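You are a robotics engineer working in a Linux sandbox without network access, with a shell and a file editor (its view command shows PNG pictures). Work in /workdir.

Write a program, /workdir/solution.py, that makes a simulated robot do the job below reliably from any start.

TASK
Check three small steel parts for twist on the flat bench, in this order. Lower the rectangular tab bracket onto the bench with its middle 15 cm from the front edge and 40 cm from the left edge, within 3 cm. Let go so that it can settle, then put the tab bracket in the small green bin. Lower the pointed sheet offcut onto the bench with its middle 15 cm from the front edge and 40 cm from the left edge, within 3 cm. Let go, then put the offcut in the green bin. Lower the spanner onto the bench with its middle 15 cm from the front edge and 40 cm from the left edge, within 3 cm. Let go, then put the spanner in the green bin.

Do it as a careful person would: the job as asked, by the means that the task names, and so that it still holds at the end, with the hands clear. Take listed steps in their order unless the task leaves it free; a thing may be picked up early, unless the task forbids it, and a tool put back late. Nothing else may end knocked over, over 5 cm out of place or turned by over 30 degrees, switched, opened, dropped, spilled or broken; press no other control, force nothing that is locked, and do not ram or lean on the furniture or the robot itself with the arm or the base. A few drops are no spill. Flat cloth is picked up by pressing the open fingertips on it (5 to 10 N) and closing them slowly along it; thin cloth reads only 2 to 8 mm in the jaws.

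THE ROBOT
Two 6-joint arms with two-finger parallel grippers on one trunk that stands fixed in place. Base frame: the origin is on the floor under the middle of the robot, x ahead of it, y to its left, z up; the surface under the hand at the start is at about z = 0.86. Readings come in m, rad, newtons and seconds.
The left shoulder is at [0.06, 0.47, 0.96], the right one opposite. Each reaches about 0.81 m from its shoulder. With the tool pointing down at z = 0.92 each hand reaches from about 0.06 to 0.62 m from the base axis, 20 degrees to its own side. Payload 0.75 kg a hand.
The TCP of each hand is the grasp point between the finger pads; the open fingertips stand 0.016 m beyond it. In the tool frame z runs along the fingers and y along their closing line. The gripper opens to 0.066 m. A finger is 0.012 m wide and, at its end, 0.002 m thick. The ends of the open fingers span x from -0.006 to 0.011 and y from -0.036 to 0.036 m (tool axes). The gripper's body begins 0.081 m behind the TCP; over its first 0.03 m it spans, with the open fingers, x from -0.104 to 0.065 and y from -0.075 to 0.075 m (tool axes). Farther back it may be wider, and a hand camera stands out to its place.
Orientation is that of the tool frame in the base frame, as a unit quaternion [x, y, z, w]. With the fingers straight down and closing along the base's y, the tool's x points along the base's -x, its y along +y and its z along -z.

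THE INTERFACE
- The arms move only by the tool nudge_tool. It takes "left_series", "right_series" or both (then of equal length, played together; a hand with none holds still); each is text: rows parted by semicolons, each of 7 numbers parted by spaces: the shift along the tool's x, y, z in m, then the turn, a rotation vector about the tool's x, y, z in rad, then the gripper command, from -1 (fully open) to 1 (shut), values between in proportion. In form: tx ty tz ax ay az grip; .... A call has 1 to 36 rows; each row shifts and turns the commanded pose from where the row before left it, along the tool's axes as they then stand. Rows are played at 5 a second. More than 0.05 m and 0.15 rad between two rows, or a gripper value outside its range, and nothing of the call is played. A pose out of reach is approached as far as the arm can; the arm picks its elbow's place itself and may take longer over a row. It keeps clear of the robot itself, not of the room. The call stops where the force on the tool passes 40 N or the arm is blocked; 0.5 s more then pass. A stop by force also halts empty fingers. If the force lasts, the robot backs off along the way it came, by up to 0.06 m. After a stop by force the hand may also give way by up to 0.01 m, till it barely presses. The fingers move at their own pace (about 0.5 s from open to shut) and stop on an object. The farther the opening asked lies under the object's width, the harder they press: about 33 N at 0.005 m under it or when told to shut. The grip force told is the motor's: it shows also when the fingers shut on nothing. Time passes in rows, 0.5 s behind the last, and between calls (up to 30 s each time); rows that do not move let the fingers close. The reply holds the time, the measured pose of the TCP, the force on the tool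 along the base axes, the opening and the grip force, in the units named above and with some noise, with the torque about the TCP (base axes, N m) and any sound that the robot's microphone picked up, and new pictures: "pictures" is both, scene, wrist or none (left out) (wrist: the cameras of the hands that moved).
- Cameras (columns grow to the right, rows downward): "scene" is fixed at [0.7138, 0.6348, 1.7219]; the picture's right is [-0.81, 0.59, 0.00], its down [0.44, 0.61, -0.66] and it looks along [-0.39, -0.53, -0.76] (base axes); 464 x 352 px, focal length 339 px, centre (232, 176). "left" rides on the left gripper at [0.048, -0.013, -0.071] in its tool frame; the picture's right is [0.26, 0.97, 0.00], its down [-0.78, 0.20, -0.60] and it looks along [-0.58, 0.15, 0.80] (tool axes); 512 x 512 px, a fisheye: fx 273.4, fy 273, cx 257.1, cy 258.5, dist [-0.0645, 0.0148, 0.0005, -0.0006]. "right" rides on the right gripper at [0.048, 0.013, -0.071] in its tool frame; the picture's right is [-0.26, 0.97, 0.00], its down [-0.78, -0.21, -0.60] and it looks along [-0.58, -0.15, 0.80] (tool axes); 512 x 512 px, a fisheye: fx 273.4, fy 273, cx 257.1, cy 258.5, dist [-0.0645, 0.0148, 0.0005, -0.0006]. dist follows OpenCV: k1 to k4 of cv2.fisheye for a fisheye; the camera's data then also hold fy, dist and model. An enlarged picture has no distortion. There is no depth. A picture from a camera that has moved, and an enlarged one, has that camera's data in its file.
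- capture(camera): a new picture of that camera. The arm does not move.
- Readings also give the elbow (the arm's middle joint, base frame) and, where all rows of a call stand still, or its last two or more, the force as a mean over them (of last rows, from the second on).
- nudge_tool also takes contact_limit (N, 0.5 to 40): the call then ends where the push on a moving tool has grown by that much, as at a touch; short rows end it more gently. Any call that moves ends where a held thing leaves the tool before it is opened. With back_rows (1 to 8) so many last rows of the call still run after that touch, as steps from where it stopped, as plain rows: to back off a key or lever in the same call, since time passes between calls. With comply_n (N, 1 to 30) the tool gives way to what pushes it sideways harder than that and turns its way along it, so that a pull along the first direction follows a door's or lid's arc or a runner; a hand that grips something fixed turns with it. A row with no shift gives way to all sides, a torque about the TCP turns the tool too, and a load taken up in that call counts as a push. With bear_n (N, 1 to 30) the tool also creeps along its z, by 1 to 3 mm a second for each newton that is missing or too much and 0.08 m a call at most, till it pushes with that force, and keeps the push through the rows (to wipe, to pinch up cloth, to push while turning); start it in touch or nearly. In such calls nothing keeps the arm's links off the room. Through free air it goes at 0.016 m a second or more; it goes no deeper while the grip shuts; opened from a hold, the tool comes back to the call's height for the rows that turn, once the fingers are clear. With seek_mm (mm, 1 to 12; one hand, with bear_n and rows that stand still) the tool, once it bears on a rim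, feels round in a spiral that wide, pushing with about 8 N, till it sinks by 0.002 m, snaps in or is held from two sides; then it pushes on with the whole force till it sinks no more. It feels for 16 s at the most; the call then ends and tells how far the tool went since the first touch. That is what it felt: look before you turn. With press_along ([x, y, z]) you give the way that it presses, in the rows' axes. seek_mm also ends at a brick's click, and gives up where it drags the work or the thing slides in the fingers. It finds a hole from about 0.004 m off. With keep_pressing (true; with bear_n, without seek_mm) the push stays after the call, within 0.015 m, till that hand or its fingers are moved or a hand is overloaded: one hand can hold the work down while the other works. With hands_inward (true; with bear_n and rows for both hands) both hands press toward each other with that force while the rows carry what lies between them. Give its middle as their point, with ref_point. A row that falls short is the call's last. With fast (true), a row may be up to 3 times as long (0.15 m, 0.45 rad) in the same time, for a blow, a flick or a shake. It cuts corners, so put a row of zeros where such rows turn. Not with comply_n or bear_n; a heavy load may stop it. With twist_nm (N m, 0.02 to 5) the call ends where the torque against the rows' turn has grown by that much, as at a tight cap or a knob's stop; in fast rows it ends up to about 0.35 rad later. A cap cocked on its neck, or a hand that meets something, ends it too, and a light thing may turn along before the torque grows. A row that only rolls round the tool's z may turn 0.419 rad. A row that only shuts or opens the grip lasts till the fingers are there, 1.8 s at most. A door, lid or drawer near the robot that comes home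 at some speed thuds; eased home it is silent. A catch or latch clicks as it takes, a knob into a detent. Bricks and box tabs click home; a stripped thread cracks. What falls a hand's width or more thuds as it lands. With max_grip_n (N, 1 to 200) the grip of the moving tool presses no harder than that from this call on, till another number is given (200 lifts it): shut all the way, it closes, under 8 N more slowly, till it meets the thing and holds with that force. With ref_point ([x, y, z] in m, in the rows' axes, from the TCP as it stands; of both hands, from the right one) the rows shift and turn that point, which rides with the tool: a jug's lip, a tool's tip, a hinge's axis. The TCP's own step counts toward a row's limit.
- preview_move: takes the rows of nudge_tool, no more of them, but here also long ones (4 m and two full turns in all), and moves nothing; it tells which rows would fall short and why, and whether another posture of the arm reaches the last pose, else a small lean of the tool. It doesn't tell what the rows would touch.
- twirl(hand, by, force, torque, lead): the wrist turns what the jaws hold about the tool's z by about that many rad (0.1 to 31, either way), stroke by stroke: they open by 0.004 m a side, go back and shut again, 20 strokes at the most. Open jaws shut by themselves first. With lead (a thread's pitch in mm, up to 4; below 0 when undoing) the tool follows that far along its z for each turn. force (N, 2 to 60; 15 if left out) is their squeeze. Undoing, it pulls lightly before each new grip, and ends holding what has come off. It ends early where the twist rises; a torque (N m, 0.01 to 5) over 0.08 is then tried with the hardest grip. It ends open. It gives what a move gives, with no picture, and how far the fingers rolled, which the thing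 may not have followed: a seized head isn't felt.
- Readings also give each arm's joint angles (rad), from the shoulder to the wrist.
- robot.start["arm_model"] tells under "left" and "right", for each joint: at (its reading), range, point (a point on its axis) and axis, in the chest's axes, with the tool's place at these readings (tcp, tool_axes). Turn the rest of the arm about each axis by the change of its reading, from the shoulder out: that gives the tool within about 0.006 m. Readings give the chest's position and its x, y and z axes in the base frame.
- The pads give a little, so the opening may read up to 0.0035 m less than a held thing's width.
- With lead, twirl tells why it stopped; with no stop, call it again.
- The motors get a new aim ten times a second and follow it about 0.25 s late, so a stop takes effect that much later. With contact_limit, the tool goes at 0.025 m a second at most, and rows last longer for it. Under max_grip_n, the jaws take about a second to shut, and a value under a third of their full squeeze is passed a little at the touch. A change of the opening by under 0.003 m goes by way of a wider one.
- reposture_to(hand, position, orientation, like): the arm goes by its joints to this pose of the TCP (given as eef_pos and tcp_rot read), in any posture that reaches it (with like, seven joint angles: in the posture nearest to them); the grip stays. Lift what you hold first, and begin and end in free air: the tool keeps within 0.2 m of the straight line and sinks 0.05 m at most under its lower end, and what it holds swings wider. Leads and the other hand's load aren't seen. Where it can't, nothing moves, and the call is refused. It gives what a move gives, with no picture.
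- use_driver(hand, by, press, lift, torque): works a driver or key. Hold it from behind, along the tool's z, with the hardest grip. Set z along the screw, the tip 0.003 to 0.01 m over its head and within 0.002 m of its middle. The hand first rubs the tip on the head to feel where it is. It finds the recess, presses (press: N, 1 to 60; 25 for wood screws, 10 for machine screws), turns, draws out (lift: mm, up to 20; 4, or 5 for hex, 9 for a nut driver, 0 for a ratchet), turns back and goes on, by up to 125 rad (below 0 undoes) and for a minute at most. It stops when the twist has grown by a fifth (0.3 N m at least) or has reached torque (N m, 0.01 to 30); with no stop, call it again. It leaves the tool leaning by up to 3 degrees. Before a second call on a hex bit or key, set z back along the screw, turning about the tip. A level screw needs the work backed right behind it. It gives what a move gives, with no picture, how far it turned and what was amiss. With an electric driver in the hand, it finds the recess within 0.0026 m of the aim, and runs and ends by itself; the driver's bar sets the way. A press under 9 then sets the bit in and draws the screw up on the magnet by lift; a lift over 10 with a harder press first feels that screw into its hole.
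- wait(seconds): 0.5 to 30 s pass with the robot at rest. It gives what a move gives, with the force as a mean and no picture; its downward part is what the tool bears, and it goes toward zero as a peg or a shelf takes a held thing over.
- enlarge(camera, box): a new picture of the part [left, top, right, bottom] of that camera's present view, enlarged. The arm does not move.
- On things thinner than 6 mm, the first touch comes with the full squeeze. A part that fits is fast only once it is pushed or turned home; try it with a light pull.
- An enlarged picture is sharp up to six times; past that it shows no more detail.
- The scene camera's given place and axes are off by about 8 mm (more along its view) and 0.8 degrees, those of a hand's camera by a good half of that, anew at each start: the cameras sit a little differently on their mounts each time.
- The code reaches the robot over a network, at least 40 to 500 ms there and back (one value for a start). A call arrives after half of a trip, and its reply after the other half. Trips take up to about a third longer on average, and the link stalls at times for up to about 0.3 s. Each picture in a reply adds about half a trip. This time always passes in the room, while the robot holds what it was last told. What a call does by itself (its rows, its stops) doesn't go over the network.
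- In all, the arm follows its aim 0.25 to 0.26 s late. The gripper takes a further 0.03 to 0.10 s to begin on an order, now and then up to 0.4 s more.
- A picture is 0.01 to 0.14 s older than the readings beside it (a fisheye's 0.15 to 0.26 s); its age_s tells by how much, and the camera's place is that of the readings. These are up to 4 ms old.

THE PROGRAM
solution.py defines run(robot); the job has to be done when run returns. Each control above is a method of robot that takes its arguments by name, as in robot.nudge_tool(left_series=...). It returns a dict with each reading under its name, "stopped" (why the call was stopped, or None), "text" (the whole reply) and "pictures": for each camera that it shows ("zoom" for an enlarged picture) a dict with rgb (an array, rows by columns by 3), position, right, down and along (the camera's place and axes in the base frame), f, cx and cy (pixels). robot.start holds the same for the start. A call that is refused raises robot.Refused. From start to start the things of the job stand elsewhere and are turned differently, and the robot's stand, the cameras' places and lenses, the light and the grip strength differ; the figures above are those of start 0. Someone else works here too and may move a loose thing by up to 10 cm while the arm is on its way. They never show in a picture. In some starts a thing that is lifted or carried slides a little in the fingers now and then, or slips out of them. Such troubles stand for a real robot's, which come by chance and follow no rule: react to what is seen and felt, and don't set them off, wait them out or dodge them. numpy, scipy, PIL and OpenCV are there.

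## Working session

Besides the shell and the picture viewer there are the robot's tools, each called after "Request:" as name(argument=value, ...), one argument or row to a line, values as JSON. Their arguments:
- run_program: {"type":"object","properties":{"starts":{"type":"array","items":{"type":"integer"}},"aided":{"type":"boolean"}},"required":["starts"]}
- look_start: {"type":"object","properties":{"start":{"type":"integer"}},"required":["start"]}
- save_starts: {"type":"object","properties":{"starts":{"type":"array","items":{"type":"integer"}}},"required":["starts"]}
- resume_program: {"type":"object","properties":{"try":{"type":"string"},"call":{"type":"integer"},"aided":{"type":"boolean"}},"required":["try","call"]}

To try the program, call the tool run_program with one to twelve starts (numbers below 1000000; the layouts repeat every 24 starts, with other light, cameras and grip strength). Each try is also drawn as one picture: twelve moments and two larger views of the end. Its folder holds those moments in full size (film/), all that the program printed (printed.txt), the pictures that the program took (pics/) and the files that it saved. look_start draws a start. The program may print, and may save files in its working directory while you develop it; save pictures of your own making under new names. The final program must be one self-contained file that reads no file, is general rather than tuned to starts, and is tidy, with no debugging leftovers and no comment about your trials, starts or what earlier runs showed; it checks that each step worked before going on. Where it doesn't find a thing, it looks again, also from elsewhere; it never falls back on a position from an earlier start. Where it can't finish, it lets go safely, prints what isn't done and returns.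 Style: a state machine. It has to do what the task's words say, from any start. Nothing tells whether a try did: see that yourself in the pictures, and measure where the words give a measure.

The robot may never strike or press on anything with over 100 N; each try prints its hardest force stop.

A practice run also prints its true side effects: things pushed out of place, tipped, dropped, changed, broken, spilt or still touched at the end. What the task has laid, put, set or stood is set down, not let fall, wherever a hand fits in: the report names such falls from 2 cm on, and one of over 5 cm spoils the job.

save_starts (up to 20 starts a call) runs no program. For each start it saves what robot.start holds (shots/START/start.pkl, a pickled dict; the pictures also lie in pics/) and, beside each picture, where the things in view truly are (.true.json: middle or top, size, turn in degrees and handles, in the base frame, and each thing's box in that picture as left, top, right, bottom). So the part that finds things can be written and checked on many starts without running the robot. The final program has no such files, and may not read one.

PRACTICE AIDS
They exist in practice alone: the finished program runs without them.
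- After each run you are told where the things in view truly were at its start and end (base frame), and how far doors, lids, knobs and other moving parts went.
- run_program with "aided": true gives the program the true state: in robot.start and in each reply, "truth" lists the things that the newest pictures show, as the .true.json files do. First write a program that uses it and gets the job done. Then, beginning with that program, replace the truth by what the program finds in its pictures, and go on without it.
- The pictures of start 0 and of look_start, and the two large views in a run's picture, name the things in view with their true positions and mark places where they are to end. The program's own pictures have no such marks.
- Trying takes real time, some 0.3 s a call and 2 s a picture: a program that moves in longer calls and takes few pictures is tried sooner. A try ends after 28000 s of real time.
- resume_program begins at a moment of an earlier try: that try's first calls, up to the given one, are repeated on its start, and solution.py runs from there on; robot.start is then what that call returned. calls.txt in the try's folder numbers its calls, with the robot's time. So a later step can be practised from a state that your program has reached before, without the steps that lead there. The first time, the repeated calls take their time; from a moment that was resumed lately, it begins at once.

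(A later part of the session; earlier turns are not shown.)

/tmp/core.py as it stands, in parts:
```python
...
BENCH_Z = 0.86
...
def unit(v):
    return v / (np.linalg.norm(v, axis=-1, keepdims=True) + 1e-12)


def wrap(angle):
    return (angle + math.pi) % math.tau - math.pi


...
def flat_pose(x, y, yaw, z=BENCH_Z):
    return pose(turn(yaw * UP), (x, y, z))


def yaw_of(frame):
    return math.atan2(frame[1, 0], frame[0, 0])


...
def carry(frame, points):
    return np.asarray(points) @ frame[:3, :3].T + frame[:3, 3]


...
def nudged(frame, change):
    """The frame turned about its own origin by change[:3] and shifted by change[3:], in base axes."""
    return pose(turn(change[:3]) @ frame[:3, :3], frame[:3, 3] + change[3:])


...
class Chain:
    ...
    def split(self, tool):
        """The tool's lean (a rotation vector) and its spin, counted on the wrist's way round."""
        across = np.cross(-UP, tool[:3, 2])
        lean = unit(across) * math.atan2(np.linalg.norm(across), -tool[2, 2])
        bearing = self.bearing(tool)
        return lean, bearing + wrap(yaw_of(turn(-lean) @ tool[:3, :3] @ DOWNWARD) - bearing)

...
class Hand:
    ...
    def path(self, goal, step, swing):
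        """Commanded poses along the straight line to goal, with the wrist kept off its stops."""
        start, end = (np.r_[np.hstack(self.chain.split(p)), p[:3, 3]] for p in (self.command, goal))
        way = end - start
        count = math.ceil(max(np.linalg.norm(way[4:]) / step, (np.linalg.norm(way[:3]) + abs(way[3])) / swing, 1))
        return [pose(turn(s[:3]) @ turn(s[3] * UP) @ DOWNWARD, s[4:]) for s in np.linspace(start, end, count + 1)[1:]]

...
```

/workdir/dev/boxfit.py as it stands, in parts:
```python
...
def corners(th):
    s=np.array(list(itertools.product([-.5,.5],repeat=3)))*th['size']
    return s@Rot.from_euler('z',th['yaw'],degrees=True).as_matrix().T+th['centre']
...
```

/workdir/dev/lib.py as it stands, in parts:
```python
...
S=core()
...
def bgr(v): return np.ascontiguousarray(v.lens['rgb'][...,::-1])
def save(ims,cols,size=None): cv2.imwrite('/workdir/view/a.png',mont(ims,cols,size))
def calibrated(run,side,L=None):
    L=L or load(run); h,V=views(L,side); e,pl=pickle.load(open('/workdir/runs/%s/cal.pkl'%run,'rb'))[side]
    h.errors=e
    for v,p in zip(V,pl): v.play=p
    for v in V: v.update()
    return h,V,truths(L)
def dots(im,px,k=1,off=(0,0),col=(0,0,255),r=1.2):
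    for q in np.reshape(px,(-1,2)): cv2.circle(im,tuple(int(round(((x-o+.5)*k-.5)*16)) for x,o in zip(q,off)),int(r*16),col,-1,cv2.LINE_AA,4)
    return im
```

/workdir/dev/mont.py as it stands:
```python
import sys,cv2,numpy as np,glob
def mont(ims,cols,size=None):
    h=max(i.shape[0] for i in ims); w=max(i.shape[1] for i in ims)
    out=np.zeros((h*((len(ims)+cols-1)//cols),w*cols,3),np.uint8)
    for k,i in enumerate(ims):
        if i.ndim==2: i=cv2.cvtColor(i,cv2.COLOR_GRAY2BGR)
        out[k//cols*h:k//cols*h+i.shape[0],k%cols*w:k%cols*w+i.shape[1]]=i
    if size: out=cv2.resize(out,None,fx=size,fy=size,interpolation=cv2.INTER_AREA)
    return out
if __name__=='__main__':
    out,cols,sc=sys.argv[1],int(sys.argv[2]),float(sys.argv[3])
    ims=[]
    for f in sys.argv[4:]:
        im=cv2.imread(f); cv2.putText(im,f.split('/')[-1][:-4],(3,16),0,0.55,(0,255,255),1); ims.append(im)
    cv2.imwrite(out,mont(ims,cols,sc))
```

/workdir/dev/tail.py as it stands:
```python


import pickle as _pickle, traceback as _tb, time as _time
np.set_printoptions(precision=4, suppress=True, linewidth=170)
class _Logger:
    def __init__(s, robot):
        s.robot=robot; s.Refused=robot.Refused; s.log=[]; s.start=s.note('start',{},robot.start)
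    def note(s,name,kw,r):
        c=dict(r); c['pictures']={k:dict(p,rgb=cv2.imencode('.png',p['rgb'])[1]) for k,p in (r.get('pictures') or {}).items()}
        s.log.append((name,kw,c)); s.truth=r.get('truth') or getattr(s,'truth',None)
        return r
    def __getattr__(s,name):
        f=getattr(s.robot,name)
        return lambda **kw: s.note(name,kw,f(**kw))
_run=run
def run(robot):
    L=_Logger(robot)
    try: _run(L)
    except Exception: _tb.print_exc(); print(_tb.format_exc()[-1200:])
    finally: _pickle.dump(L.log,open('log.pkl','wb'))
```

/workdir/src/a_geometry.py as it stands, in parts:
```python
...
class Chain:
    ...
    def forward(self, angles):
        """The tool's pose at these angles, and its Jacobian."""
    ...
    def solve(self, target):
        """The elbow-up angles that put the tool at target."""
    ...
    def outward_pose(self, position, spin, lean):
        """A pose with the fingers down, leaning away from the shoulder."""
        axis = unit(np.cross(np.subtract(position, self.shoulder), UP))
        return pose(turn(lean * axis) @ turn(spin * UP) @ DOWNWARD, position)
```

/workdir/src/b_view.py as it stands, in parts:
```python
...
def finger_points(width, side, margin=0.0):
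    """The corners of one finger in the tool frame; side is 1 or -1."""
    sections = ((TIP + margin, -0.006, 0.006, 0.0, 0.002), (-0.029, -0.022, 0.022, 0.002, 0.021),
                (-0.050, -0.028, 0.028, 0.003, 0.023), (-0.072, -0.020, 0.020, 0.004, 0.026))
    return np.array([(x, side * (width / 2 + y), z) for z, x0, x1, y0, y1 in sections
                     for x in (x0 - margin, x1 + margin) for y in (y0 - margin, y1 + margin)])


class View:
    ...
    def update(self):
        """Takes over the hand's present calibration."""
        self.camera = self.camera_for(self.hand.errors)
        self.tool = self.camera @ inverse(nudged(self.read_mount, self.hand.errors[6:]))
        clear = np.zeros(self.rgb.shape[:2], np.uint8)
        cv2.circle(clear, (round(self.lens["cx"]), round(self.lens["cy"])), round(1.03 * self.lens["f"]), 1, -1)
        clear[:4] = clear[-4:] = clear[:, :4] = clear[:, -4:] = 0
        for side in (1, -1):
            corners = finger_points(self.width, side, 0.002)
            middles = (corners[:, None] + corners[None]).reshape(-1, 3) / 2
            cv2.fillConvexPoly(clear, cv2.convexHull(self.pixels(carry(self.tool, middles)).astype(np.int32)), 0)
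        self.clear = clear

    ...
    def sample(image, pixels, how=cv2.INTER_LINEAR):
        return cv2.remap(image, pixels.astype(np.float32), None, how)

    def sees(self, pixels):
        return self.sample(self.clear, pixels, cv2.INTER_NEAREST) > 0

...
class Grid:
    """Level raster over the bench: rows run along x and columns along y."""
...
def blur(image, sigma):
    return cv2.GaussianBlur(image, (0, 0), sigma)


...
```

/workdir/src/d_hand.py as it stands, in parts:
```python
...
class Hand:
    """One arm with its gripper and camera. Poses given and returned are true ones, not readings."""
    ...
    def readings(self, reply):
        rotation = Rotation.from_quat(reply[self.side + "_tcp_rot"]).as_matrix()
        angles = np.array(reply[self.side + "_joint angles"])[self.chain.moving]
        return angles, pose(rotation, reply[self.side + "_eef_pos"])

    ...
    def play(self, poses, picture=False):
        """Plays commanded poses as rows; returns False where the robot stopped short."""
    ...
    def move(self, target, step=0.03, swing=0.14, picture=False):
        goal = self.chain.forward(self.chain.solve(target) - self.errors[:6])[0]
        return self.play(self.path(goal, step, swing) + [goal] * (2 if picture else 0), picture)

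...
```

View /workdir/view/a.png

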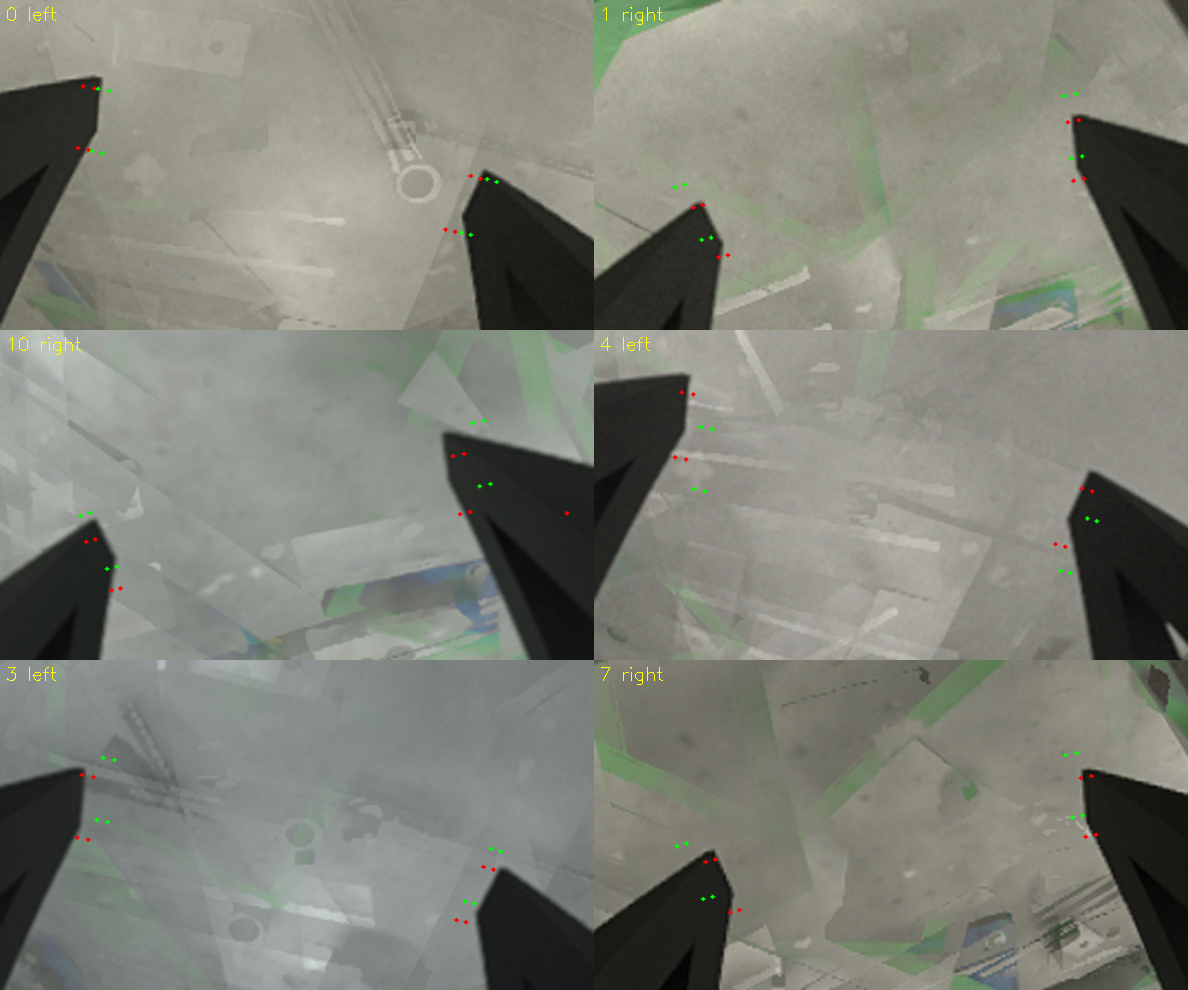

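```bash
cd /workdir; sed -i 's/(TIP + margin, -0.006, 0.006, 0.0, 0.002)/(TIP + margin, -0.005, 0.008, 0.0, 0.002)/; s/finger_points(self.width, side, 0.002)/finger_points(self.width, side, 0.0025)/' src/b_view.py
cat > src/c_find.py <<'E'

# ---------------------------------------------------------------- shapes

def line(start, end, step=0.003):
    """Points along an edge, each with the edge's direction."""
    start, way = np.array(start), np.subtract(end, start)
    count = max(2, round(np.linalg.norm(way) / step))
    return np.array([(*(start + way * (k + 1) / (count + 1)), *unit(way)) for k in range(count)])


def lines(corners, z, step=0.003):
    return [line((*a, z), (*b, z), step) for a, b in zip(corners, corners[1:])]


def arc(x, radius, z, start, end, count):
    return np.array([(x + radius * math.cos(a), radius * math.sin(a), z, -math.sin(a), math.cos(a), 0)
                     for a in np.linspace(start, end, count)])


def rectangle(length, width):
    return [(sx * length / 2, sy * width / 2) for sx, sy in ((-1, -1), (1, -1), (1, 1), (-1, 1), (-1, -1))]


@dataclass(eq=False)
class Shape:
    """A thing in one of the ways it can lie. Its frame is on the bench under its middle."""
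    name: str
    level: float          # the height of most of its edges
    edges: list           # groups of edge points, all of which must show
    extra: list = field(default_factory=list)


BIN_DEPTH = 0.06
BIN_OUTSIDE, BIN_INSIDE = (0.190, 0.140), (0.166, 0.116)
BIN = Shape("bin", BIN_DEPTH, [np.vstack(pair) for pair in zip(lines(rectangle(*BIN_OUTSIDE), BIN_DEPTH, 0.01),
                                                               lines(rectangle(*BIN_INSIDE), BIN_DEPTH, 0.01))])
BRACKET = Shape("bracket", 0.003,
                lines([(0.031, 0.016), (-0.035, 0.016), (-0.035, -0.016), (0.031, -0.016)], 0.003)
                + [arc(-0.019, 0.0045, 0.003, 0, 5.5, 8)],
                [line((x, -0.012, 0.022), (x, 0.012, 0.022)) for x in (0.032, 0.035)])
OFFCUT = Shape("offcut", 0.002,
               lines([(-0.0345, -0.0125), (0.0375, -0.0155), (0.0225, 0.0155), (-0.0345, -0.0112)], 0.002))
SPANNER = Shape("spanner", 0.005,
                [line((-0.06, y, 0.005), (0.045, y, 0.005), 0.005) for y in (-0.0065, 0.0065)]
                + [arc(-0.0765, 0.0103, 0.007, 0.9, math.tau - 0.9, 12),
                   np.vstack([arc(0.074, 0.0148, 0.006, 0.9, 2.3, 6), arc(0.074, 0.0148, 0.006, -2.3, -0.8, 6)])])


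# ---------------------------------------------------------------- finding things

DIRECTIONS = 16
# How freely a fit may turn about and shift along the thing's own x, y and z.
ON_BENCH = np.array([1e-4, 1e-4, 0.2, 0.01, 0.01, 1e-5])


@dataclass
class Sighting:
    shape: Shape
    frame: np.ndarray
    quality: float        # the share of the visible edges that were found
    seen: float           # the share of the edges that were in view


def edge_maps(views, grid):
    """For each direction, how clearly an edge runs that way near each second cell of the grid."""
    total, weights = np.zeros((DIRECTIONS, *grid.shape), np.float32), np.zeros(grid.shape, np.float32)
    for view in views:
        pixels, grain = view.pixels(grid.points), view.grain(grid.points)
        weight = cv2.erode((view.sees(pixels) & (grain < 0.0025)).astype(np.uint8), np.ones((3, 3))) / (1e3 * grain)
        picture = blur(view.sample(view.smooth, pixels), 0.6)
        along_x, along_y = (cv2.Sobel(picture, cv2.CV_32F, k, 1 - k) / 8 for k in (0, 1))
        energy = (along_x ** 2 + along_y ** 2).mean(2) + 1e-9
        cosine, sine = (along_y ** 2 - along_x ** 2).mean(2) / energy, -2 * (along_x * along_y).mean(2) / energy
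        strength = (np.clip((np.sqrt(energy) - 0.04) / 0.1, 0, 1) * weight).astype(np.float32)
        for k, angle in enumerate(np.arange(DIRECTIONS) * math.tau / DIRECTIONS):
            total[k] += strength * np.maximum(cosine * math.cos(angle) + sine * math.sin(angle), 0) ** 3
        weights += weight
    maps = np.where(weights > 0, total / (weights + 1e-9), 0.3)
    return [cv2.dilate(layer, np.ones((3, 3)))[::2, ::2].copy() for layer in maps]


def candidates(views, shape, low, high, count):
    """The poses between low and high where the shape's outline fits the pictures best."""
    size = max(np.linalg.norm(edge[:, :2], axis=1).max() for edge in shape.edges)
    rim = math.ceil(size / 0.002) + 1
    grid = Grid(np.subtract(low, 0.002 * rim), np.add(high, 0.002 * rim), 0.001, BENCH_Z + shape.level)
    maps = edge_maps(views, grid)
    rows, columns = np.subtract(maps[0].shape, 2 * rim)
    best, best_yaw = np.zeros((2, rows, columns), np.float32)
    for yaw in np.arange(0, math.tau, 0.0024 / size):
        scores = []
        for edge in shape.edges:
            cells = rim + np.rint(carry(flat_pose(0, 0, yaw), edge[:, :3])[:, :2] / 0.002).astype(int)
            ways = np.rint((np.arctan2(edge[:, 4], edge[:, 3]) + yaw) * DIRECTIONS / math.pi).astype(int) % DIRECTIONS
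            scores.append(sum(maps[k][i:i + rows, j:j + columns] for k, (i, j) in zip(ways, cells)) / len(edge))
        score = 0.65 * np.mean(scores, 0) + 0.35 * np.min(scores, 0)
        best_yaw[score > best] = yaw
        np.maximum(best, score, out=best)
    peaks = np.argwhere((best == cv2.dilate(best, np.ones((5, 5)))) & (best > 0.25))
    peaks = peaks[np.argsort(-best[tuple(peaks.T)])[:count]]
    return [flat_pose(*(low + 0.002 * peak), best_yaw[tuple(peak)]) for peak in peaks]


def nearest_edges(view, frame, model, reach):
    """For each model point: the nearest picture edge across it, its normal, and whether it is in view and found."""
    pixels = view.pixels(carry(frame, model[:, :3]))
    along = unit(view.pixels(carry(frame, model[:, :3] + 0.001 * model[:, 3:])) - pixels)
    normal = along[:, ::-1] * (-1, 1)
    offsets = np.arange(-2 * math.ceil(reach) - 3, 2 * math.ceil(reach) + 4) / 2
    across = pixels[:, None] + offsets[:, None] * normal[:, None]
    profile = np.mean([view.sample(view.smooth, across + shift * along[:, None]) for shift in (-1.5, 0, 1.5)], 0)
    slope = np.sqrt(((profile[:, 2:] - profile[:, :-2]) ** 2).mean(2)) * view.sees(across[:, 1:-1])
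    before, here, after = slope[:, :-2], slope[:, 1:-1], slope[:, 2:]
    merit = (here >= before) * (here > after) * (here > 0.08) * np.sqrt(np.minimum(here, 0.8))
    merit = merit * np.exp(-0.8 * (offsets[2:-2] / reach) ** 2)
    pick = np.arange(len(model)), merit.argmax(1)
    offset = offsets[2:-2][pick[1]] + (before - after)[pick] / np.minimum((before - 2 * here + after)[pick], -1e-6) / 4
    visible = view.sees(pixels[None])[0]
    return pixels + offset[:, None] * normal, normal, visible, visible & (merit[pick] > 0)


def fit(view, shape, start, freedom=ON_BENCH, reaches=(0.004, 0.0025, 0.0015, 0.001)):
    """Moves the shape from start onto the picture's edges."""
    groups = shape.edges + shape.extra
    model, change = np.vstack(groups), np.zeros(6)
    pixel = np.linalg.norm(start[:3, 3] - view.camera[:3, 3]) / view.lens["f"]

    def placed(values):
        return start @ nudged(np.eye(4), values * freedom)

    def gaps(values):
        return ((view.pixels(carry(placed(values), model[:, :3])) - targets) * normal).sum(1)

    for reach in np.maximum(np.array(reaches) / pixel, 2):
        targets, normal, visible, found = nearest_edges(view, placed(change), model, reach)
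        change = least_squares(lambda values: np.r_[gaps(values)[found], values], change,
                               loss="cauchy", f_scale=reach / 3, max_nfev=8).x
    hits = found & (np.abs(gaps(change)) < max(0.9, 0.0007 / pixel))
    ends = np.cumsum([len(group) for group in groups])[:-1]
    shares = [hit.sum() / shown.sum() for hit, shown in zip(np.split(hits, ends), np.split(visible, ends))
              if shown.mean() > 0.4]
    return Sighting(shape, placed(change), sum(shares) / max(len(shares), 1), len(shares) / len(groups))

E
cat > dev/t3.py <<'E'
from lib import *
from multiprocessing import Pool
def one(run):
    h,V,T=calibrated(run,'left'); out=[]
    for sh,lo,hi in ((S.BRACKET,(.22,-.05),(.6,.64)),(S.OFFCUT,(.22,-.05),(.6,.64)),(S.SPANNER,(.22,-.05),(.6,.64)),(S.BIN,(.25,-.25),(.6,.2))):
        t=time.time(); C=S.candidates(V,sh,np.array(lo),np.array(hi),5); t1=time.time()-t; tr=T[sh.name]; o=[]
        for c in C:
            F=[S.fit(v,sh,c) for v in V if v.sees(v.pixels(c[None,None,:3,3]))[0,0] and v.grain(c[:3,3])<.002]
            F=sorted([f for f in F if f.seen>.7],key=lambda f:-f.quality)
            e=(c[:2,3]-tr['centre'][:2])*1e3; a=np.degrees(S.wrap(S.yaw_of(c)-np.radians(tr['yaw'])))
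            if sh is S.BIN: a=(a+90)%180-90
            q='/'.join('%d'%(f.quality*100) for f in F[:(4 if not o else 2)])
            o.append(('(%.0f %.0f %.0f) '%(*e,a) if np.linalg.norm(e)<40 else 'X ')+q)
        out.append('%s %-7s %.1f %.1f: '%(run[4:],sh.name,t1,time.time()-t)+' | '.join(o))
    return '\n'.join(out)
if __name__=='__main__':
    cv2.setNumThreads(1)
    runs=[os.path.basename(p) for a in sys.argv[1:] for p in sorted(glob.glob('/workdir/runs/'+a))]
    for o in Pool(2).imap(one,runs): print(o,flush=True)
E
cd dev; OMP_NUM_THREADS=1 python t3.py '007_*'
```

```text
start0 bracket 1.5 1.7: (1 0 -2) 100/100/97/93 | X 38 | X 42 | X  | X 41/36
start0 offcut  1.3 1.6: (2 -1 -2) 100/100/100/98 | X  | X 64/60 | X 78/64 | X 62/61
start0 spanner 2.9 3.3: (4 1 -0) 89/85/79/73 | X 70/49 | X 50/39 | X 52/42 | X 39
start0 bin     2.3 2.3: (-1 -1 -1) 100 | (-1 9 1) 75 | (11 1 1) 69 | (-13 -3 -0) 69 | (3 -13 2) 78
start1 bracket 1.5 1.7: (1 -6 2) 100/97/78/76 | X 41 | X 53/35 | X 41 | X 43/35
start1 offcut  1.4 1.8: (-2 -6 -2) 100/98/98/60 | X 57/57 | X 61 | X  | X 80/62
start1 spanner 2.5 2.9: (1 -4 -2) 81/80/50/48 | (3 18 176) 69/61 | X 43 | (-3 34 -3) 53/49 | (-9 -22 -11) 47/47
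start1 bin     2.0 2.1: (-5 -8 -1) 97 | (7 -8 -3) 78 | (-5 4 0) 67 | (-17 -8 -4) 69 | (-5 -20 -0) 72
start10 bracket 1.2 1.4: (1 -4 2) 100/91/49 | X 38 | X 27 | X  | X 40
start10 offcut  1.5 1.8: (-2 -5 -2) 100/98/97 | X 49 | X 37 | X 43 | X 56
start10 spanner 2.9 3.2: (4 -2 -0) 86/85/82/73 | X 62 | X 70 | X 88 | X 37
start10 bin     2.9 3.1: (-3 -4 -2) 99 | (7 2 -1) 77 | (-7 6 0) 85 | (-13 -10 -2) 76 | (1 -16 0) 74
start11 bracket 1.6 2.0: (-7 -1 2) 100/100/100/100 | X 52/46 | X 54 | X 33 | X 48/33
start11 offcut  1.8 2.3: (-9 -3 -2) 100/100/37 | X 66 | X  | X 53/44 | X 66/46
start11 spanner 2.6 2.9: (-6 0 -0) 87/80/78/77 | X 47 | X 45 | X 44 | X 48
start11 bin     2.4 2.6: (-9 -2 -1) 82 | (-11 8 -1) 71 | (-21 -2 -0) 74 | (3 0 -1) 62 | X 
start2 bracket 2.0 2.5: (9 10 2) 100/100/100/100 | X 46/40 | X 58/56 | X 53/42 | X 72
start2 offcut  2.0 2.5: X 52/44 | X 68/66 | (15 7 2) 100/78 | X 51/50 | X 69
start2 spanner 2.1 2.3: (4 11 -2) 95/84/78/73 | X 36 | X  | X 40 | X 33
start2 bin     2.6 2.8: (22 8 1) 72 | (34 10 1) 63/55 | (18 20 0) 65 | (12 6 2) 52 | (24 -4 3) 56
start3 bracket 1.8 2.2: (5 -7 2) 100/100/100/100 | X 32/23 | X 29 | X  | X 24
start3 offcut  1.8 2.4: (1 -9 -2) 100/100/100/97 | X 75/72 | X  | X 59/58 | X 71/56
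start3 spanner 2.6 3.0: (3 -8 -2) 79/74/67/61 | X 26 | X 40 | X 36 | X 36
start3 bin     2.9 3.2: (-1 -6 0) 97 | (3 2 0) 72 | (9 -12 0) 74 | (-7 -18 -1) 75 | (-17 -14 0) 52
start4 bracket 1.9 2.2: (9 4 2) 100/87/75 | X 51/42 | X 53 | X 53 | X 46/37
start4 offcut  1.4 1.6: (9 4 2) 100/100/100/97 | X 71 | X 58/49 | X 71/63 | X 69/57
start4 spanner 2.1 2.3: (9 7 -0) 76/70/65/65 | X 41 | X 38 | X  | X 47
start4 bin     2.0 2.1: (11 5 1) 98 | (1 9 1) 75 | (15 15 1) 70 | (23 -1 -1) 76 | (3 19 -0) 50
start5 bracket 1.4 1.9: (8 -2 -2) 100/99/99/98 | X 56/36 | X 67 | X 54/43 | X 40/38
start5 offcut  1.6 2.1: (8 -3 -2) 100/100/98/97 | X 64/64 | X 79/71 | X 65/65 | X 53
start5 spanner 2.6 2.8: (11 -2 -0) 89/85/84/78 | X  | X  | X 47 | X 35
start5 bin     2.1 2.3: (5 -3 -2) 93 | (5 7 -2) 69 | (19 -3 -2) 70 | (-5 -1 -1) 61 | (5 -15 -2) 70
start6 bracket 1.5 2.0: (1 -6 2) 99/97/93/89 | X 46/41 | X 50 | X 46/45 | X 50/47
start6 offcut  1.3 1.8: (-4 -8 -2) 100/100 | X 56 | X 58/56 | X 67/55 | X 60/58
start6 spanner 2.3 2.5: (3 -7 -2) 82/77/77/76 | X 57 | X 49 | X 54 | X 51
start6 bin     2.2 2.3: (-6 -7 0) 61 | (4 -3 0) 59 | (-18 -11 -1) 45 | (-10 3 -2) 47 | (-2 -17 -2) 43
start7 bracket 1.5 1.7: (-0 -7 2) 100/100/100/97 | X 43 | X 54/42 | X 61 | X 54/43
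start7 offcut  1.3 1.6: (-4 -6 2) 100/98/98/98 | X  | X 65/61 | X 41/40 | X 50/38
start7 spanner 2.1 2.2: (2 -3 -0) 82/73/71/65 | X  | X 27 | X  | X 
start7 bin     2.0 2.1: (-6 -7 -1) 94 | (8 -7 1) 86 | (-6 5 -3) 66 | (-18 -7 -3) 66 | (18 33 87) 41
start8 bracket 1.3 1.7: (-1 -4 -2) 100/100/100/100 | X 54 | X 68 | X 43 | X 
start8 offcut  1.4 1.8: (-3 -3 2) 100/66/66/63 | X  | X 55/41 | X 68/53 | X 75/58
start8 spanner 2.2 2.4: (-1 -4 -0) 100/88/84/83 | X 45 | X 44 | X 49 | X 
start8 bin     2.1 2.2: (-4 -5 -1) 55 | (-18 -7 -2) 40 | (-6 5 -1) 54 | (6 -5 -0) 43 | (-2 -17 1) 45
start9 bracket 1.4 1.7: (-1 6 2) 100/100/100/97 | X 44 | X 29 | X 46/45 | X 61/51
start9 offcut  1.4 1.7: (2 5 -2) 100/100/98/97 | X 54 | X 70/60 | X 62/61 | X 61
start9 spanner 2.9 3.3: (-1 8 1) 80/77/72/71 | X 66 | X 39 | X 48 | X 54
start9 bin     2.8 2.9: (5 7 3) 100 | (15 11 3) 72 | (-1 19 3) 66 | (-7 1 2) 84 | (11 23 1) 52
```

```bash
cd /workdir/dev; cat >> lib.py <<'E'
def overlay(v,sh,frame,im=None,k=1,off=(0,0),r=1.0):
    im=bgr(v) if im is None else im
    return dots(im,v.pixels(S.carry(frame,np.vstack(sh.edges+sh.extra)[:,:3])),k,off,r=r)
def crop(v,sh,frame,size=400,mark=True):
    px=v.pixels(S.carry(frame,np.vstack(sh.edges+sh.extra)[:,:3])); c=(px.max(0)+px.min(0))/2; h=np.ptp(px,axis=0).max()*.62+6; k=size/(2*h); o=c-h
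    M=np.array([[k,0,-(o[0]-.5)*k-.5],[0,k,-(o[1]-.5)*k-.5]]); im=cv2.warpAffine(bgr(v),M,(size,size),flags=cv2.INTER_CUBIC)
    return dots(im,px,k,o,r=1.1) if mark else im
E
cat > t4.py <<'E'
from lib import *
ims=[]
for s in (2,6,8):
    h,V,T=calibrated('007_start%d'%s,'left')
    c=S.candidates(V,S.BIN,np.array((.25,-.25)),np.array((.6,.2)),5)[0]
    for v in V[-2:]:
        f=S.fit(v,S.BIN,c); im=overlay(v,S.BIN,f.frame); im[v.clear==0]//=2; ims.append(cv2.resize(im,(400,400),interpolation=cv2.INTER_AREA))
    ims.append(crop(v,S.BIN,f.frame))
save(ims,3)
E
python t4.py
```

```text
(no output)
```

View /workdir/view/a.png

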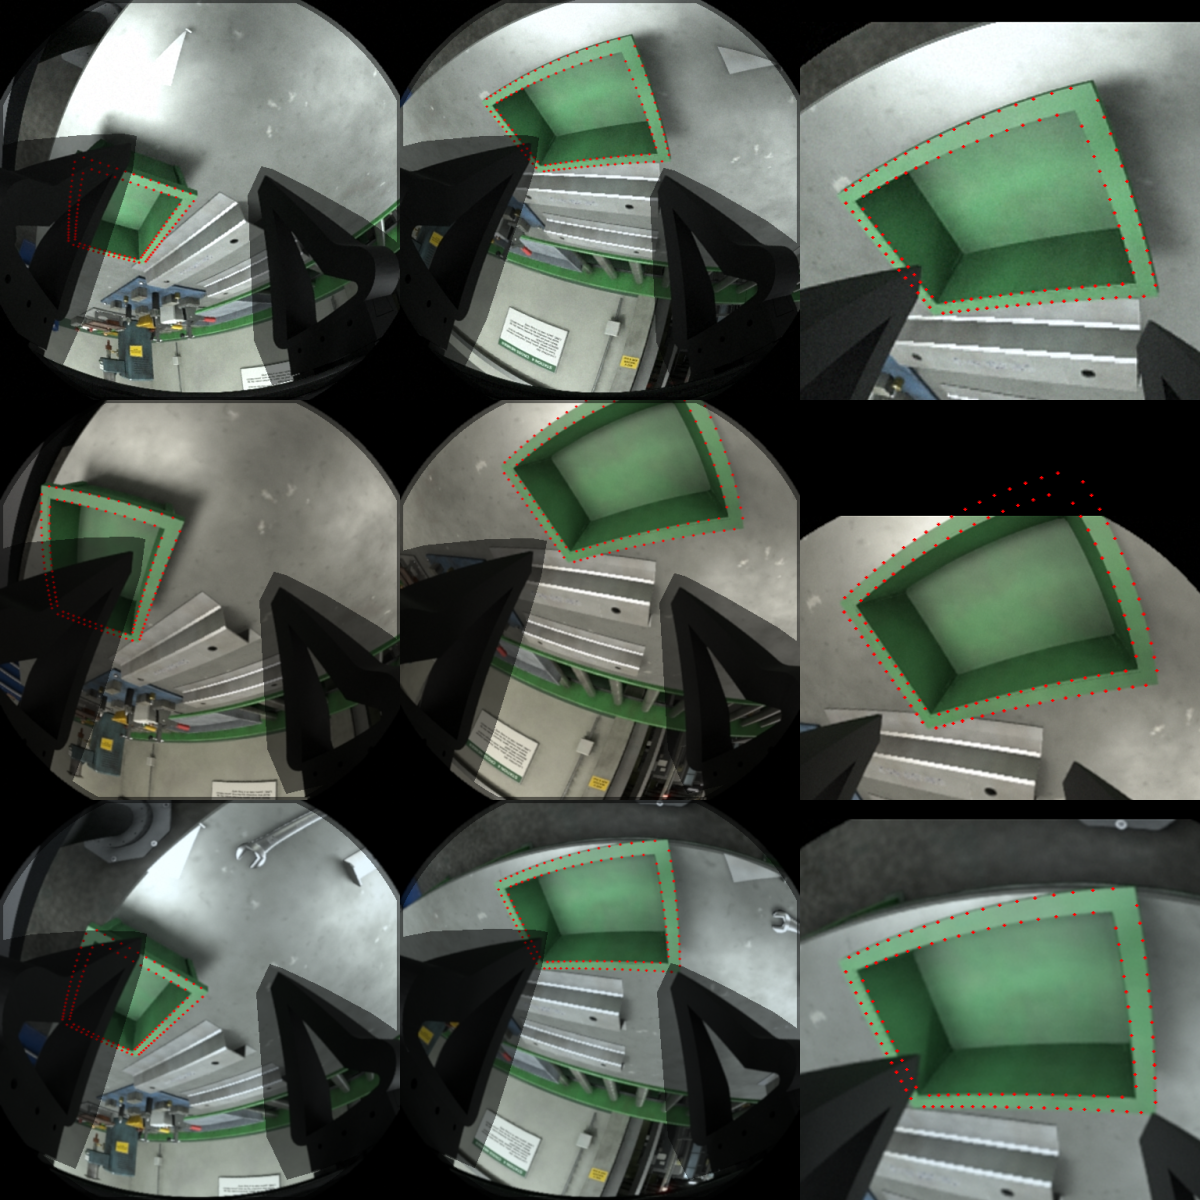

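```bash
cd /workdir/dev; cat > t5.py <<'E'
from lib import *
rows=[]; acc=[]
for s in range(12):
    h,V,T=calibrated('007_start%d'%s,'left')
    tr=np.array(T['spanner']['centre'][:2])
    c=S.candidates(V,S.SPANNER,tr-.03,tr+.03,1)[0]
    for v in V:
        if v.grain(c[:3,3])>.0011: continue
        f=S.fit(v,S.SPANNER,c)
        if f.seen<1 or f.quality<.65: continue
        U,W=np.meshgrid(np.arange(-.095,.095,.00016),-np.arange(-.022,.022,.00016))
        px=v.pixels(S.carry(f.frame,np.stack([U,W,np.full_like(U,.005)],-1)))
        im=v.sample(bgr(v),px,cv2.INTER_CUBIC); g=np.sqrt(im.mean(2).astype(np.float32)+4)
        acc.append(np.minimum(np.hypot(cv2.Sobel(g,5,1,0),cv2.Sobel(g,5,0,1)),1.2)); rows.append(im)
print(len(rows))
m=np.mean(acc,0); m=cv2.cvtColor((m/m.max()*255).astype(np.uint8),8)
P=np.vstack(S.SPANNER.edges); dots(m,np.c_[(P[:,0]+.095)/.00016,(.022-P[:,1])/.00016],r=2)
for k in range(-9,10): cv2.putText(m,str(k*10),(int((k*.01+.095)/.00016)-8,12),0,.4,(0,255,255),1); cv2.line(m,(int((k*.01+.095)/.00016),14),(int((k*.01+.095)/.00016),22),(0,255,255))
save([m]+rows[1::len(rows)//3][:3],1)
E
python t5.py
```

```text
12
```

View /workdir/view/a.png

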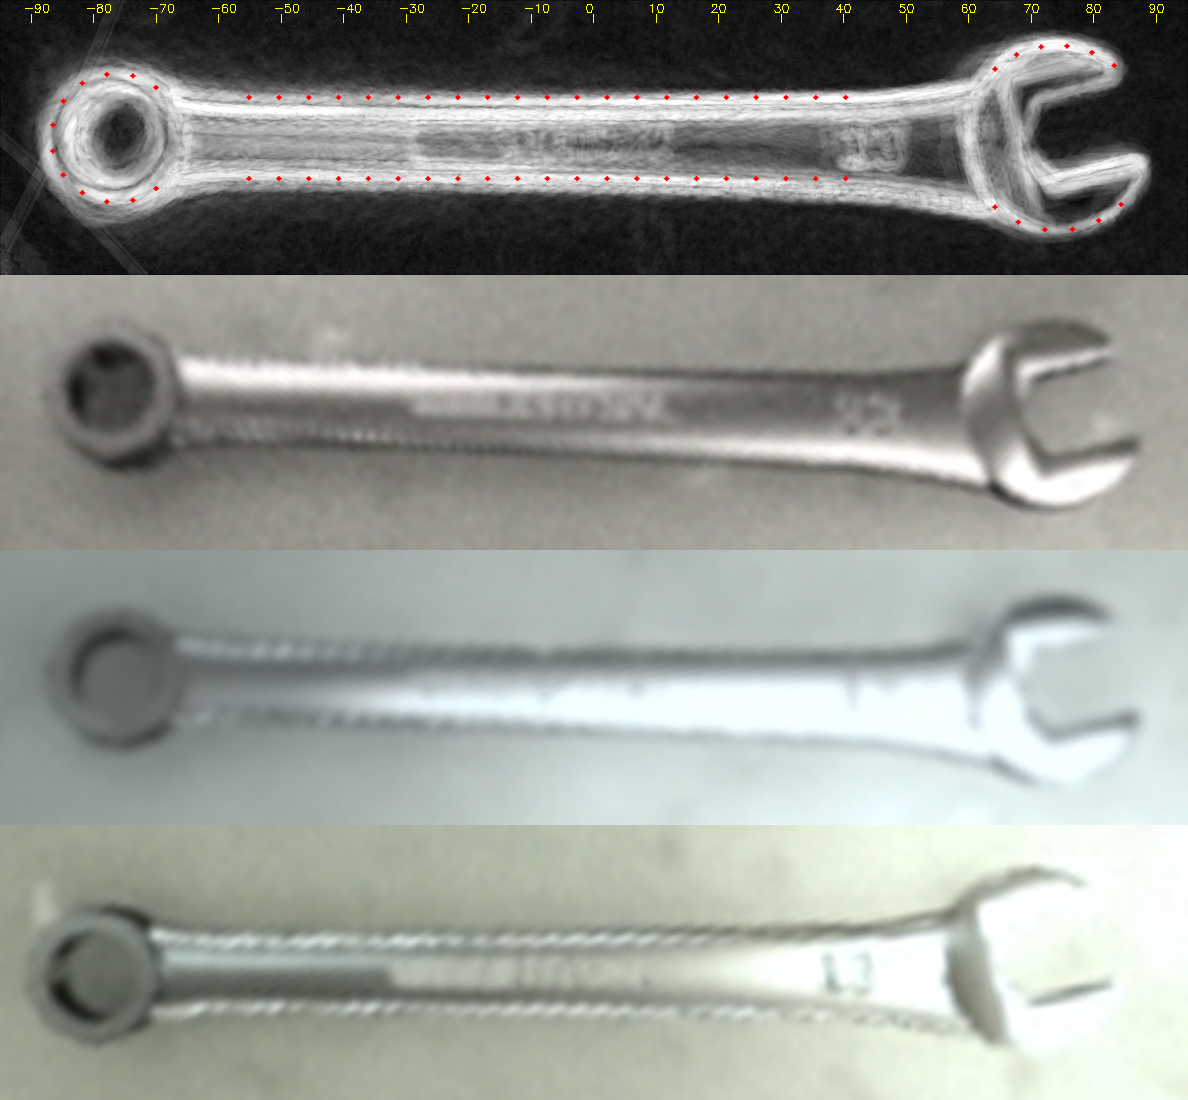

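```bash
cd /workdir; python - <<'E'
s=open('src/c_find.py').read()
a=s.index('SPANNER = Shape'); b=s.index('# ---------------------------------------------------------------- finding things')
s=s[:a]+'''SHANK = np.array([(-0.062, 0.0066), (-0.030, 0.0067), (0.0, 0.0070), (0.040, 0.0081), (0.056, 0.0098)])
SPANNER = Shape("spanner", 0.005,
                [np.vstack(lines(SHANK * (1, side), 0.004, 0.005)) for side in (1, -1)]
                + [arc(-0.0765, 0, 0.0103, 0.007, 0.9, math.tau - 0.9, 12),
                   np.vstack([arc(0.0743, 0.0013, 0.015, 0.005, *span, 6) for span in ((1.0, 2.3), (-2.2, -0.7))])],
                [arc(-0.0765, 0, 0.0068, 0.008, 0, 5.7, 10),
                 np.vstack([line((0.071, 0.0072, 0.005), (0.083, 0.0102, 0.005)),
                            line((0.073, -0.0059, 0.005), (0.087, -0.0021, 0.005))])])


'''+s[b:]
s=s.replace('''def arc(x, radius, z, start, end, count):
    return np.array([(x + radius * math.cos(a), radius * math.sin(a), z,''','''def arc(x, y, radius, z, start, end, count):
    return np.array([(x + radius * math.cos(a), y + radius * math.sin(a), z,''')
s=s.replace('arc(-0.019, 0.0045,','arc(-0.019, 0, 0.0045,')
s=s.replace('''    profile = np.mean([view.sample(view.smooth, across + shift * along[:, None]) for shift in (-1.5, 0, 1.5)], 0)
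    slope = np.sqrt(((profile[:, 2:] - profile[:, :-2]) ** 2).mean(2)) * view.sees(across[:, 1:-1])
    before, here, after = slope[:, :-2], slope[:, 1:-1], slope[:, 2:]
    merit = (here >= before) * (here > after) * (here > 0.08) * np.sqrt(np.minimum(here, 0.8))
''','''    strips = [view.sample(view.smooth, across + shift * along[:, None]) for shift in (-1.5, 0, 1.5)]
    profile = np.mean(strips, 0)
    slope = np.sqrt(((profile[:, 2:] - profile[:, :-2]) ** 2).mean(2))
    skewed = np.sqrt(((strips[2] - strips[0]) ** 2).mean(2))[:, 2:-2] / 3
    before, here, after = slope[:, :-2], slope[:, 1:-1], slope[:, 2:]
    peak = (here >= before) & (here > after) & (here > 0.07) & (skewed < 0.35 * here) & view.sees(across[:, 2:-2])
    merit = peak * np.sqrt(np.minimum(here, 0.8))
''')
s=s.replace('''ON_BENCH = np.array([1e-4, 1e-4, 0.2, 0.01, 0.01, 1e-5])
''','''ON_BENCH = np.array([1e-4, 1e-4, 0.2, 0.01, 0.01, 1e-5])
ROUGHLY_ON_BENCH = np.array([0.003, 0.003, 0.2, 0.01, 0.01, 0.001])
''')
open('src/c_find.py','w').write(s)
E
cd dev; cat > t6.py <<'E'
from lib import *
for s in range(12):
  o=[]
  for side in ('left','right'):
    h,V,T=calibrated('007_start%d'%s,side); G=np.array([S.blur(v.rgb.mean(2),1) for v in V])
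    core=cv2.erode(((np.median(G,0)<60)&(V[0].clear==0)).astype(np.uint8),np.ones((7,7)))>0; core[:130]=0; core[400:]=0; core[:,:25]=0; core[:,-25:]=0
    a=np.array([np.percentile(g[core],[50,99]) for g in G]); b=np.array([np.percentile(g[:300][v.clear[:300]>0],[60]) for g,v in zip(G,V)])
    o.append('f50 %s f99 %s med %s'%(a[:,0].max().round(),a[:,1].max().round(),(b.min().round(),b.max().round())))
  print(s,*o)
E
python t6.py | sed 's/np.float64//g'; sed -i 's/F=\[S.fit(v,sh,c) for/F=[S.fit(v,sh,c,S.ROUGHLY_ON_BENCH if sh is S.BIN else S.ON_BENCH) for/; s/np.array(hi),5)/np.array(hi),4)/' t3.py; OMP_NUM_THREADS=1 python t3.py '007_*' | sort -k2,2 -s
```

```text
0 f50 32.0 f99 52.0 med ((130.0), (169.0)) f50 26.0 f99 84.0 med ((114.0), (169.0))
1 f50 39.0 f99 56.0 med ((148.0), (178.0)) f50 33.0 f99 68.0 med ((125.0), (152.0))
2 f50 30.0 f99 50.0 med ((127.0), (163.0)) f50 22.0 f99 115.0 med ((105.0), (131.0))
3 f50 30.0 f99 45.0 med ((122.0), (138.0)) f50 28.0 f99 68.0 med ((88.0), (127.0))
4 f50 30.0 f99 99.0 med ((142.0), (182.0)) f50 26.0 f99 61.0 med ((111.0), (145.0))
5 f50 28.0 f99 63.0 med ((133.0), (163.0)) f50 27.0 f99 78.0 med ((133.0), (157.0))
6 f50 29.0 f99 96.0 med ((117.0), (150.0)) f50 28.0 f99 61.0 med ((123.0), (151.0))
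7 f50 29.0 f99 45.0 med ((130.0), (160.0)) f50 25.0 f99 57.0 med ((105.0), (123.0))
8 f50 31.0 f99 52.0 med ((77.0), (163.0)) f50 27.0 f99 84.0 med ((105.0), (150.0))
9 f50 25.0 f99 116.0 med ((105.0), (144.0)) f50 20.0 f99 59.0 med ((111.0), (127.0))
10 f50 36.0 f99 52.0 med ((144.0), (191.0)) f50 31.0 f99 57.0 med ((136.0), (168.0))
11 f50 37.0 f99 59.0 med ((124.0), (193.0)) f50 35.0 f99 86.0 med ((160.0), (201.0))
start0 bin     1.8 1.9: (-1 -1 -1) 100 | (-1 9 1) 68 | (11 1 1) 64 | (-13 -3 -0) 68
start1 bin     2.1 2.2: (-5 -8 -1) 97 | (7 -8 -3) 76 | (-5 4 0) 67 | (-17 -8 -4) 68
start10 bin     1.9 2.0: (-3 -4 -2) 99 | (7 2 -1) 75 | (-7 6 0) 80 | (-13 -10 -2) 74
start11 bin     1.7 1.8: (-9 -2 -1) 98 | (-11 8 -1) 70 | (-21 -2 -0) 86 | (3 0 -1) 76
start2 bin     2.4 2.6: (22 8 1) 97 | (34 10 1) 79/72 | (18 20 0) 70 | (12 6 2) 68
start3 bin     3.2 3.3: (-1 -6 0) 95 | (3 2 0) 68 | (9 -12 0) 70 | (-7 -18 -1) 70
start4 bin     2.1 2.2: (11 5 1) 96 | (1 9 1) 67 | (15 15 1) 70 | (23 -1 -1) 71
start5 bin     2.4 2.5: (5 -3 -2) 100 | (5 7 -2) 72 | (19 -3 -2) 76 | (-5 -1 -1) 69
start6 bin     2.6 2.7: (-6 -7 0) 97 | (4 -3 0) 76 | (-18 -11 -1) 73 | (-10 3 -2) 73
start7 bin     2.3 2.3: (-6 -7 -1) 94 | (8 -7 1) 82 | (-6 5 -3) 63 | (-18 -7 -3) 66
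start8 bin     2.0 2.1: (-4 -5 -1) 91 | (-18 -7 -2) 69 | (-6 5 -1) 63 | (6 -5 -0) 73
start9 bin     1.9 2.0: (5 7 3) 100 | (15 11 3) 71 | (-1 19 3) 65 | (-7 1 2) 81
start0 bracket 1.6 1.8: (1 0 -2) 100/97/97/93 | X 23 | X 30 | X 
start1 bracket 1.4 1.7: (1 -6 2) 97/96/78/72 | X 33 | X 41/27 | X 22
start10 bracket 1.3 1.5: (1 -4 2) 100/90/43 | X 34 | X 25 | X 
start11 bracket 1.3 1.5: (-7 -1 2) 96/96/96/95 | X 35/28 | X 39 | X 26
start2 bracket 1.1 1.4: (9 10 2) 99/99/97/96 | X 29/28 | X 26/24 | X 36/26
start3 bracket 1.2 1.4: (5 -7 2) 99/98/97/97 | X 26/21 | X 20 | X 
start4 bracket 1.7 2.0: (9 4 2) 100/86/75 | X 36/33 | X 21 | X 28
start5 bracket 1.4 1.6: (8 -2 -2) 99/97/97/97 | X 40/24 | X 49 | X 41/37
start6 bracket 1.5 1.9: (1 -6 2) 96/94/92/88 | X 36/28 | X 42 | X 36/33
start7 bracket 1.4 1.7: (-0 -7 2) 99/97/95/94 | X 35 | X 37/23 | X 52
start8 bracket 1.4 1.6: (-1 -4 -2) 99/98/97/97 | X 42 | X 52 | X 32
start9 bracket 1.9 2.2: (-1 6 2) 100/100/100/94 | X 29 | X 18 | X 25/24
start0 offcut  1.3 1.7: (2 -1 -2) 100/100/97/95 | X  | X 48/44 | X 42/37
start1 offcut  1.3 1.5: (-2 -6 -2) 98/94/92/57 | X 47/45 | X 51 | X 
start10 offcut  1.2 1.3: (-2 -5 -2) 100/92/89 | X 49 | X 28 | X 37
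start11 offcut  1.1 1.3: (-9 -3 -2) 100/95/42 | X 59 | X  | X 32/30
start2 offcut  1.4 1.9: X 34/24 | X 37/35 | (15 7 2) 98/74 | X 60/37
start3 offcut  1.4 1.8: (1 -9 -2) 100/97/94/92 | X 42/40 | X  | X 47/41
start4 offcut  1.4 1.6: (9 4 2) 100/98/97/94 | X 57 | X 33/32 | X 61/47
start5 offcut  1.2 1.5: (8 -3 -2) 98/98/97/92 | X 57/40 | X 52/51 | X 49/40
start6 offcut  1.6 2.1: (-4 -8 -2) 98/95 | X 50 | X 47/42 | X 50/50
start7 offcut  1.5 1.8: (-4 -6 2) 100/95/88/85 | X  | X 36/35 | X 41/35
start8 offcut  1.4 1.8: (-3 -3 2) 95/66/62/59 | X  | X 38/37 | X 58/54
start9 offcut  2.0 2.4: (2 5 -2) 100/100/92/92 | X 41 | X 52/41 | X 40/37
start0 spanner 2.3 2.6: (2 1 -0) 81/78/73/59 | X 39 | X 23 | X 34
start1 spanner 2.1 2.4: (1 -2 -0) 86/67/61/58 | X 28 | (3 16 176) 31/28 | (-1 32 -3) 38/34
start10 spanner 1.9 2.1: (2 -2 -0) 81/72/60 | X 51 | X  | X 
start11 spanner 1.9 2.1: (-6 0 -0) 68/67/61/61 | X 32 | X  | X 
start2 spanner 2.6 2.8: (4 13 -2) 67 | X 34 | X  | X 26
start3 spanner 3.4 3.9: (3 -6 -2) 60/57/49 | X 27 | X 32 | X 26
start4 spanner 2.1 2.3: (5 7 1) 53/52 | X 38 | X 27 | X 
start5 spanner 2.1 2.3: (9 0 -0) 78/75/64 | X  | X 31 | X 38
start6 spanner 3.0 3.5: (1 -7 -2) 76/72/69/66 | X 33 | X  | X 
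start7 spanner 2.3 2.5: (-2 -5 -2) 65/61/57/55 | X 26 | X  | X 
start8 spanner 2.0 2.2: (-1 -4 -0) 62/59/58 | X 23 | X 27 | X 27
start9 spanner 2.2 2.4: (-3 8 -0) 72/70/67/60 | X 41 | X 33 | X 34
```

```bash
cd /workdir; cat > dev/s2.py <<'E'
def run(robot):
    h=Hand(robot,'left'); out=[]
    for pos,spin,lean in (((.38,.3,.95),-80,0),((.41,-.04,1.0),-55,27)):
        h.move(h.chain.outward_pose((pos[0],pos[1],1.05),math.radians(spin),math.radians(lean+8)))
        T=h.chain.outward_pose(pos,math.radians(spin),math.radians(lean)); h.move(T)
        c=h.chain.solve(T)
        for d in [.006]*5+[-.006]*10+[.006]*9+[-.015]*4+[.015]*4:
            c=c+d; h.play([h.chain.forward(c)[0]]); q,read=h.readings(h.reply)
            out.append(np.r_[d,c-h.chain.solve(read),q])
    np.save('lag.npy',out)
E
cat src/a_geometry.py src/b_view.py src/d_hand.py dev/s2.py dev/tail.py > solution.py
```

```text
(no output)
```

Request:
run_program(
  starts=[12,13,14],
  aided=true,
)

```text
start 12: the program ran to its end; ended at 77 s after 68 calls; force stops 0; side effects: none; picture: runs/008_start12/film.png
truly, at the start (base frame, m): steel tab bracket middle [0.321, 0.292, 0.871], turned -90.0 degrees; steel work bench middle [0.65, -0.6, 0.43], turned -90.0 degrees; small green bin middle [0.41, -0.04, 0.89], turned -32.0 degrees; steel offcut middle [0.343, 0.174, 0.866], turned -90.0 degrees; spanner middle [0.395, 0.532, 0.864], turned -90.0 degrees
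truly, at the end (base frame, m): steel tab bracket middle [0.321, 0.292, 0.871], turned -90.0 degrees; steel work bench middle [0.65, -0.6, 0.43], turned -90.0 degrees; small green bin middle [0.398, -0.139, 0.89], turned -33.0 degrees; steel offcut middle [0.343, 0.174, 0.866], turned -90.0 degrees; spanner middle [0.395, 0.532, 0.864], turned -90.0 degrees; steel cross member middle [0.65, -0.125, 0.879], turned -88.0 degrees

start 13: the program ran to its end; ended at 60 s after 68 calls; force stops 0; side effects: none; picture: runs/008_start13/film.png
truly, at the start (base frame, m): steel tab bracket middle [0.318, 0.275, 0.871], turned -90.0 degrees; steel work bench middle [0.65, -0.6, 0.43], turned -90.0 degrees; small green bin middle [0.413, -0.072, 0.89], turned -12.0 degrees; steel offcut middle [0.35, 0.122, 0.866], turned -90.0 degrees; spanner middle [0.361, 0.29, 0.864], turned -90.0 degrees
truly, at the end (base frame, m): steel tab bracket middle [0.318, 0.275, 0.871], turned -90.0 degrees; steel work bench middle [0.65, -0.6, 0.43], turned -90.0 degrees; small green bin middle [0.413, -0.072, 0.89], turned -12.0 degrees; steel offcut middle [0.35, 0.122, 0.866], turned -90.0 degrees; spanner middle [0.361, 0.29, 0.864], turned -90.0 degrees; steel cross member middle [0.612, -0.165, 0.879], turned -88.0 degrees

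start 14: the program ran to its end; ended at 72 s after 68 calls; force stops 0; side effects: none; picture: runs/008_start14/film.png
truly, at the start (base frame, m): steel tab bracket middle [0.305, 0.238, 0.871], turned -90.0 degrees; steel work bench middle [0.65, -0.55, 0.43], turned -90.0 degrees; small green bin middle [0.395, 0.002, 0.89], turned 62.0 degrees; steel offcut middle [0.362, 0.265, 0.866], turned -90.0 degrees; spanner middle [0.532, 0.411, 0.864], turned -90.0 degrees
truly, at the end (base frame, m): steel tab bracket middle [0.305, 0.238, 0.871], turned -90.0 degrees; steel work bench middle [0.65, -0.55, 0.43], turned -90.0 degrees; small green bin middle [0.395, 0.002, 0.89], turned 62.0 degrees; steel offcut middle [0.362, 0.265, 0.866], turned -90.0 degrees; spanner middle [0.532, 0.411, 0.864], turned -90.0 degrees; steel cross member middle [0.65, -0.1, 0.879], turned -88.0 degrees
```

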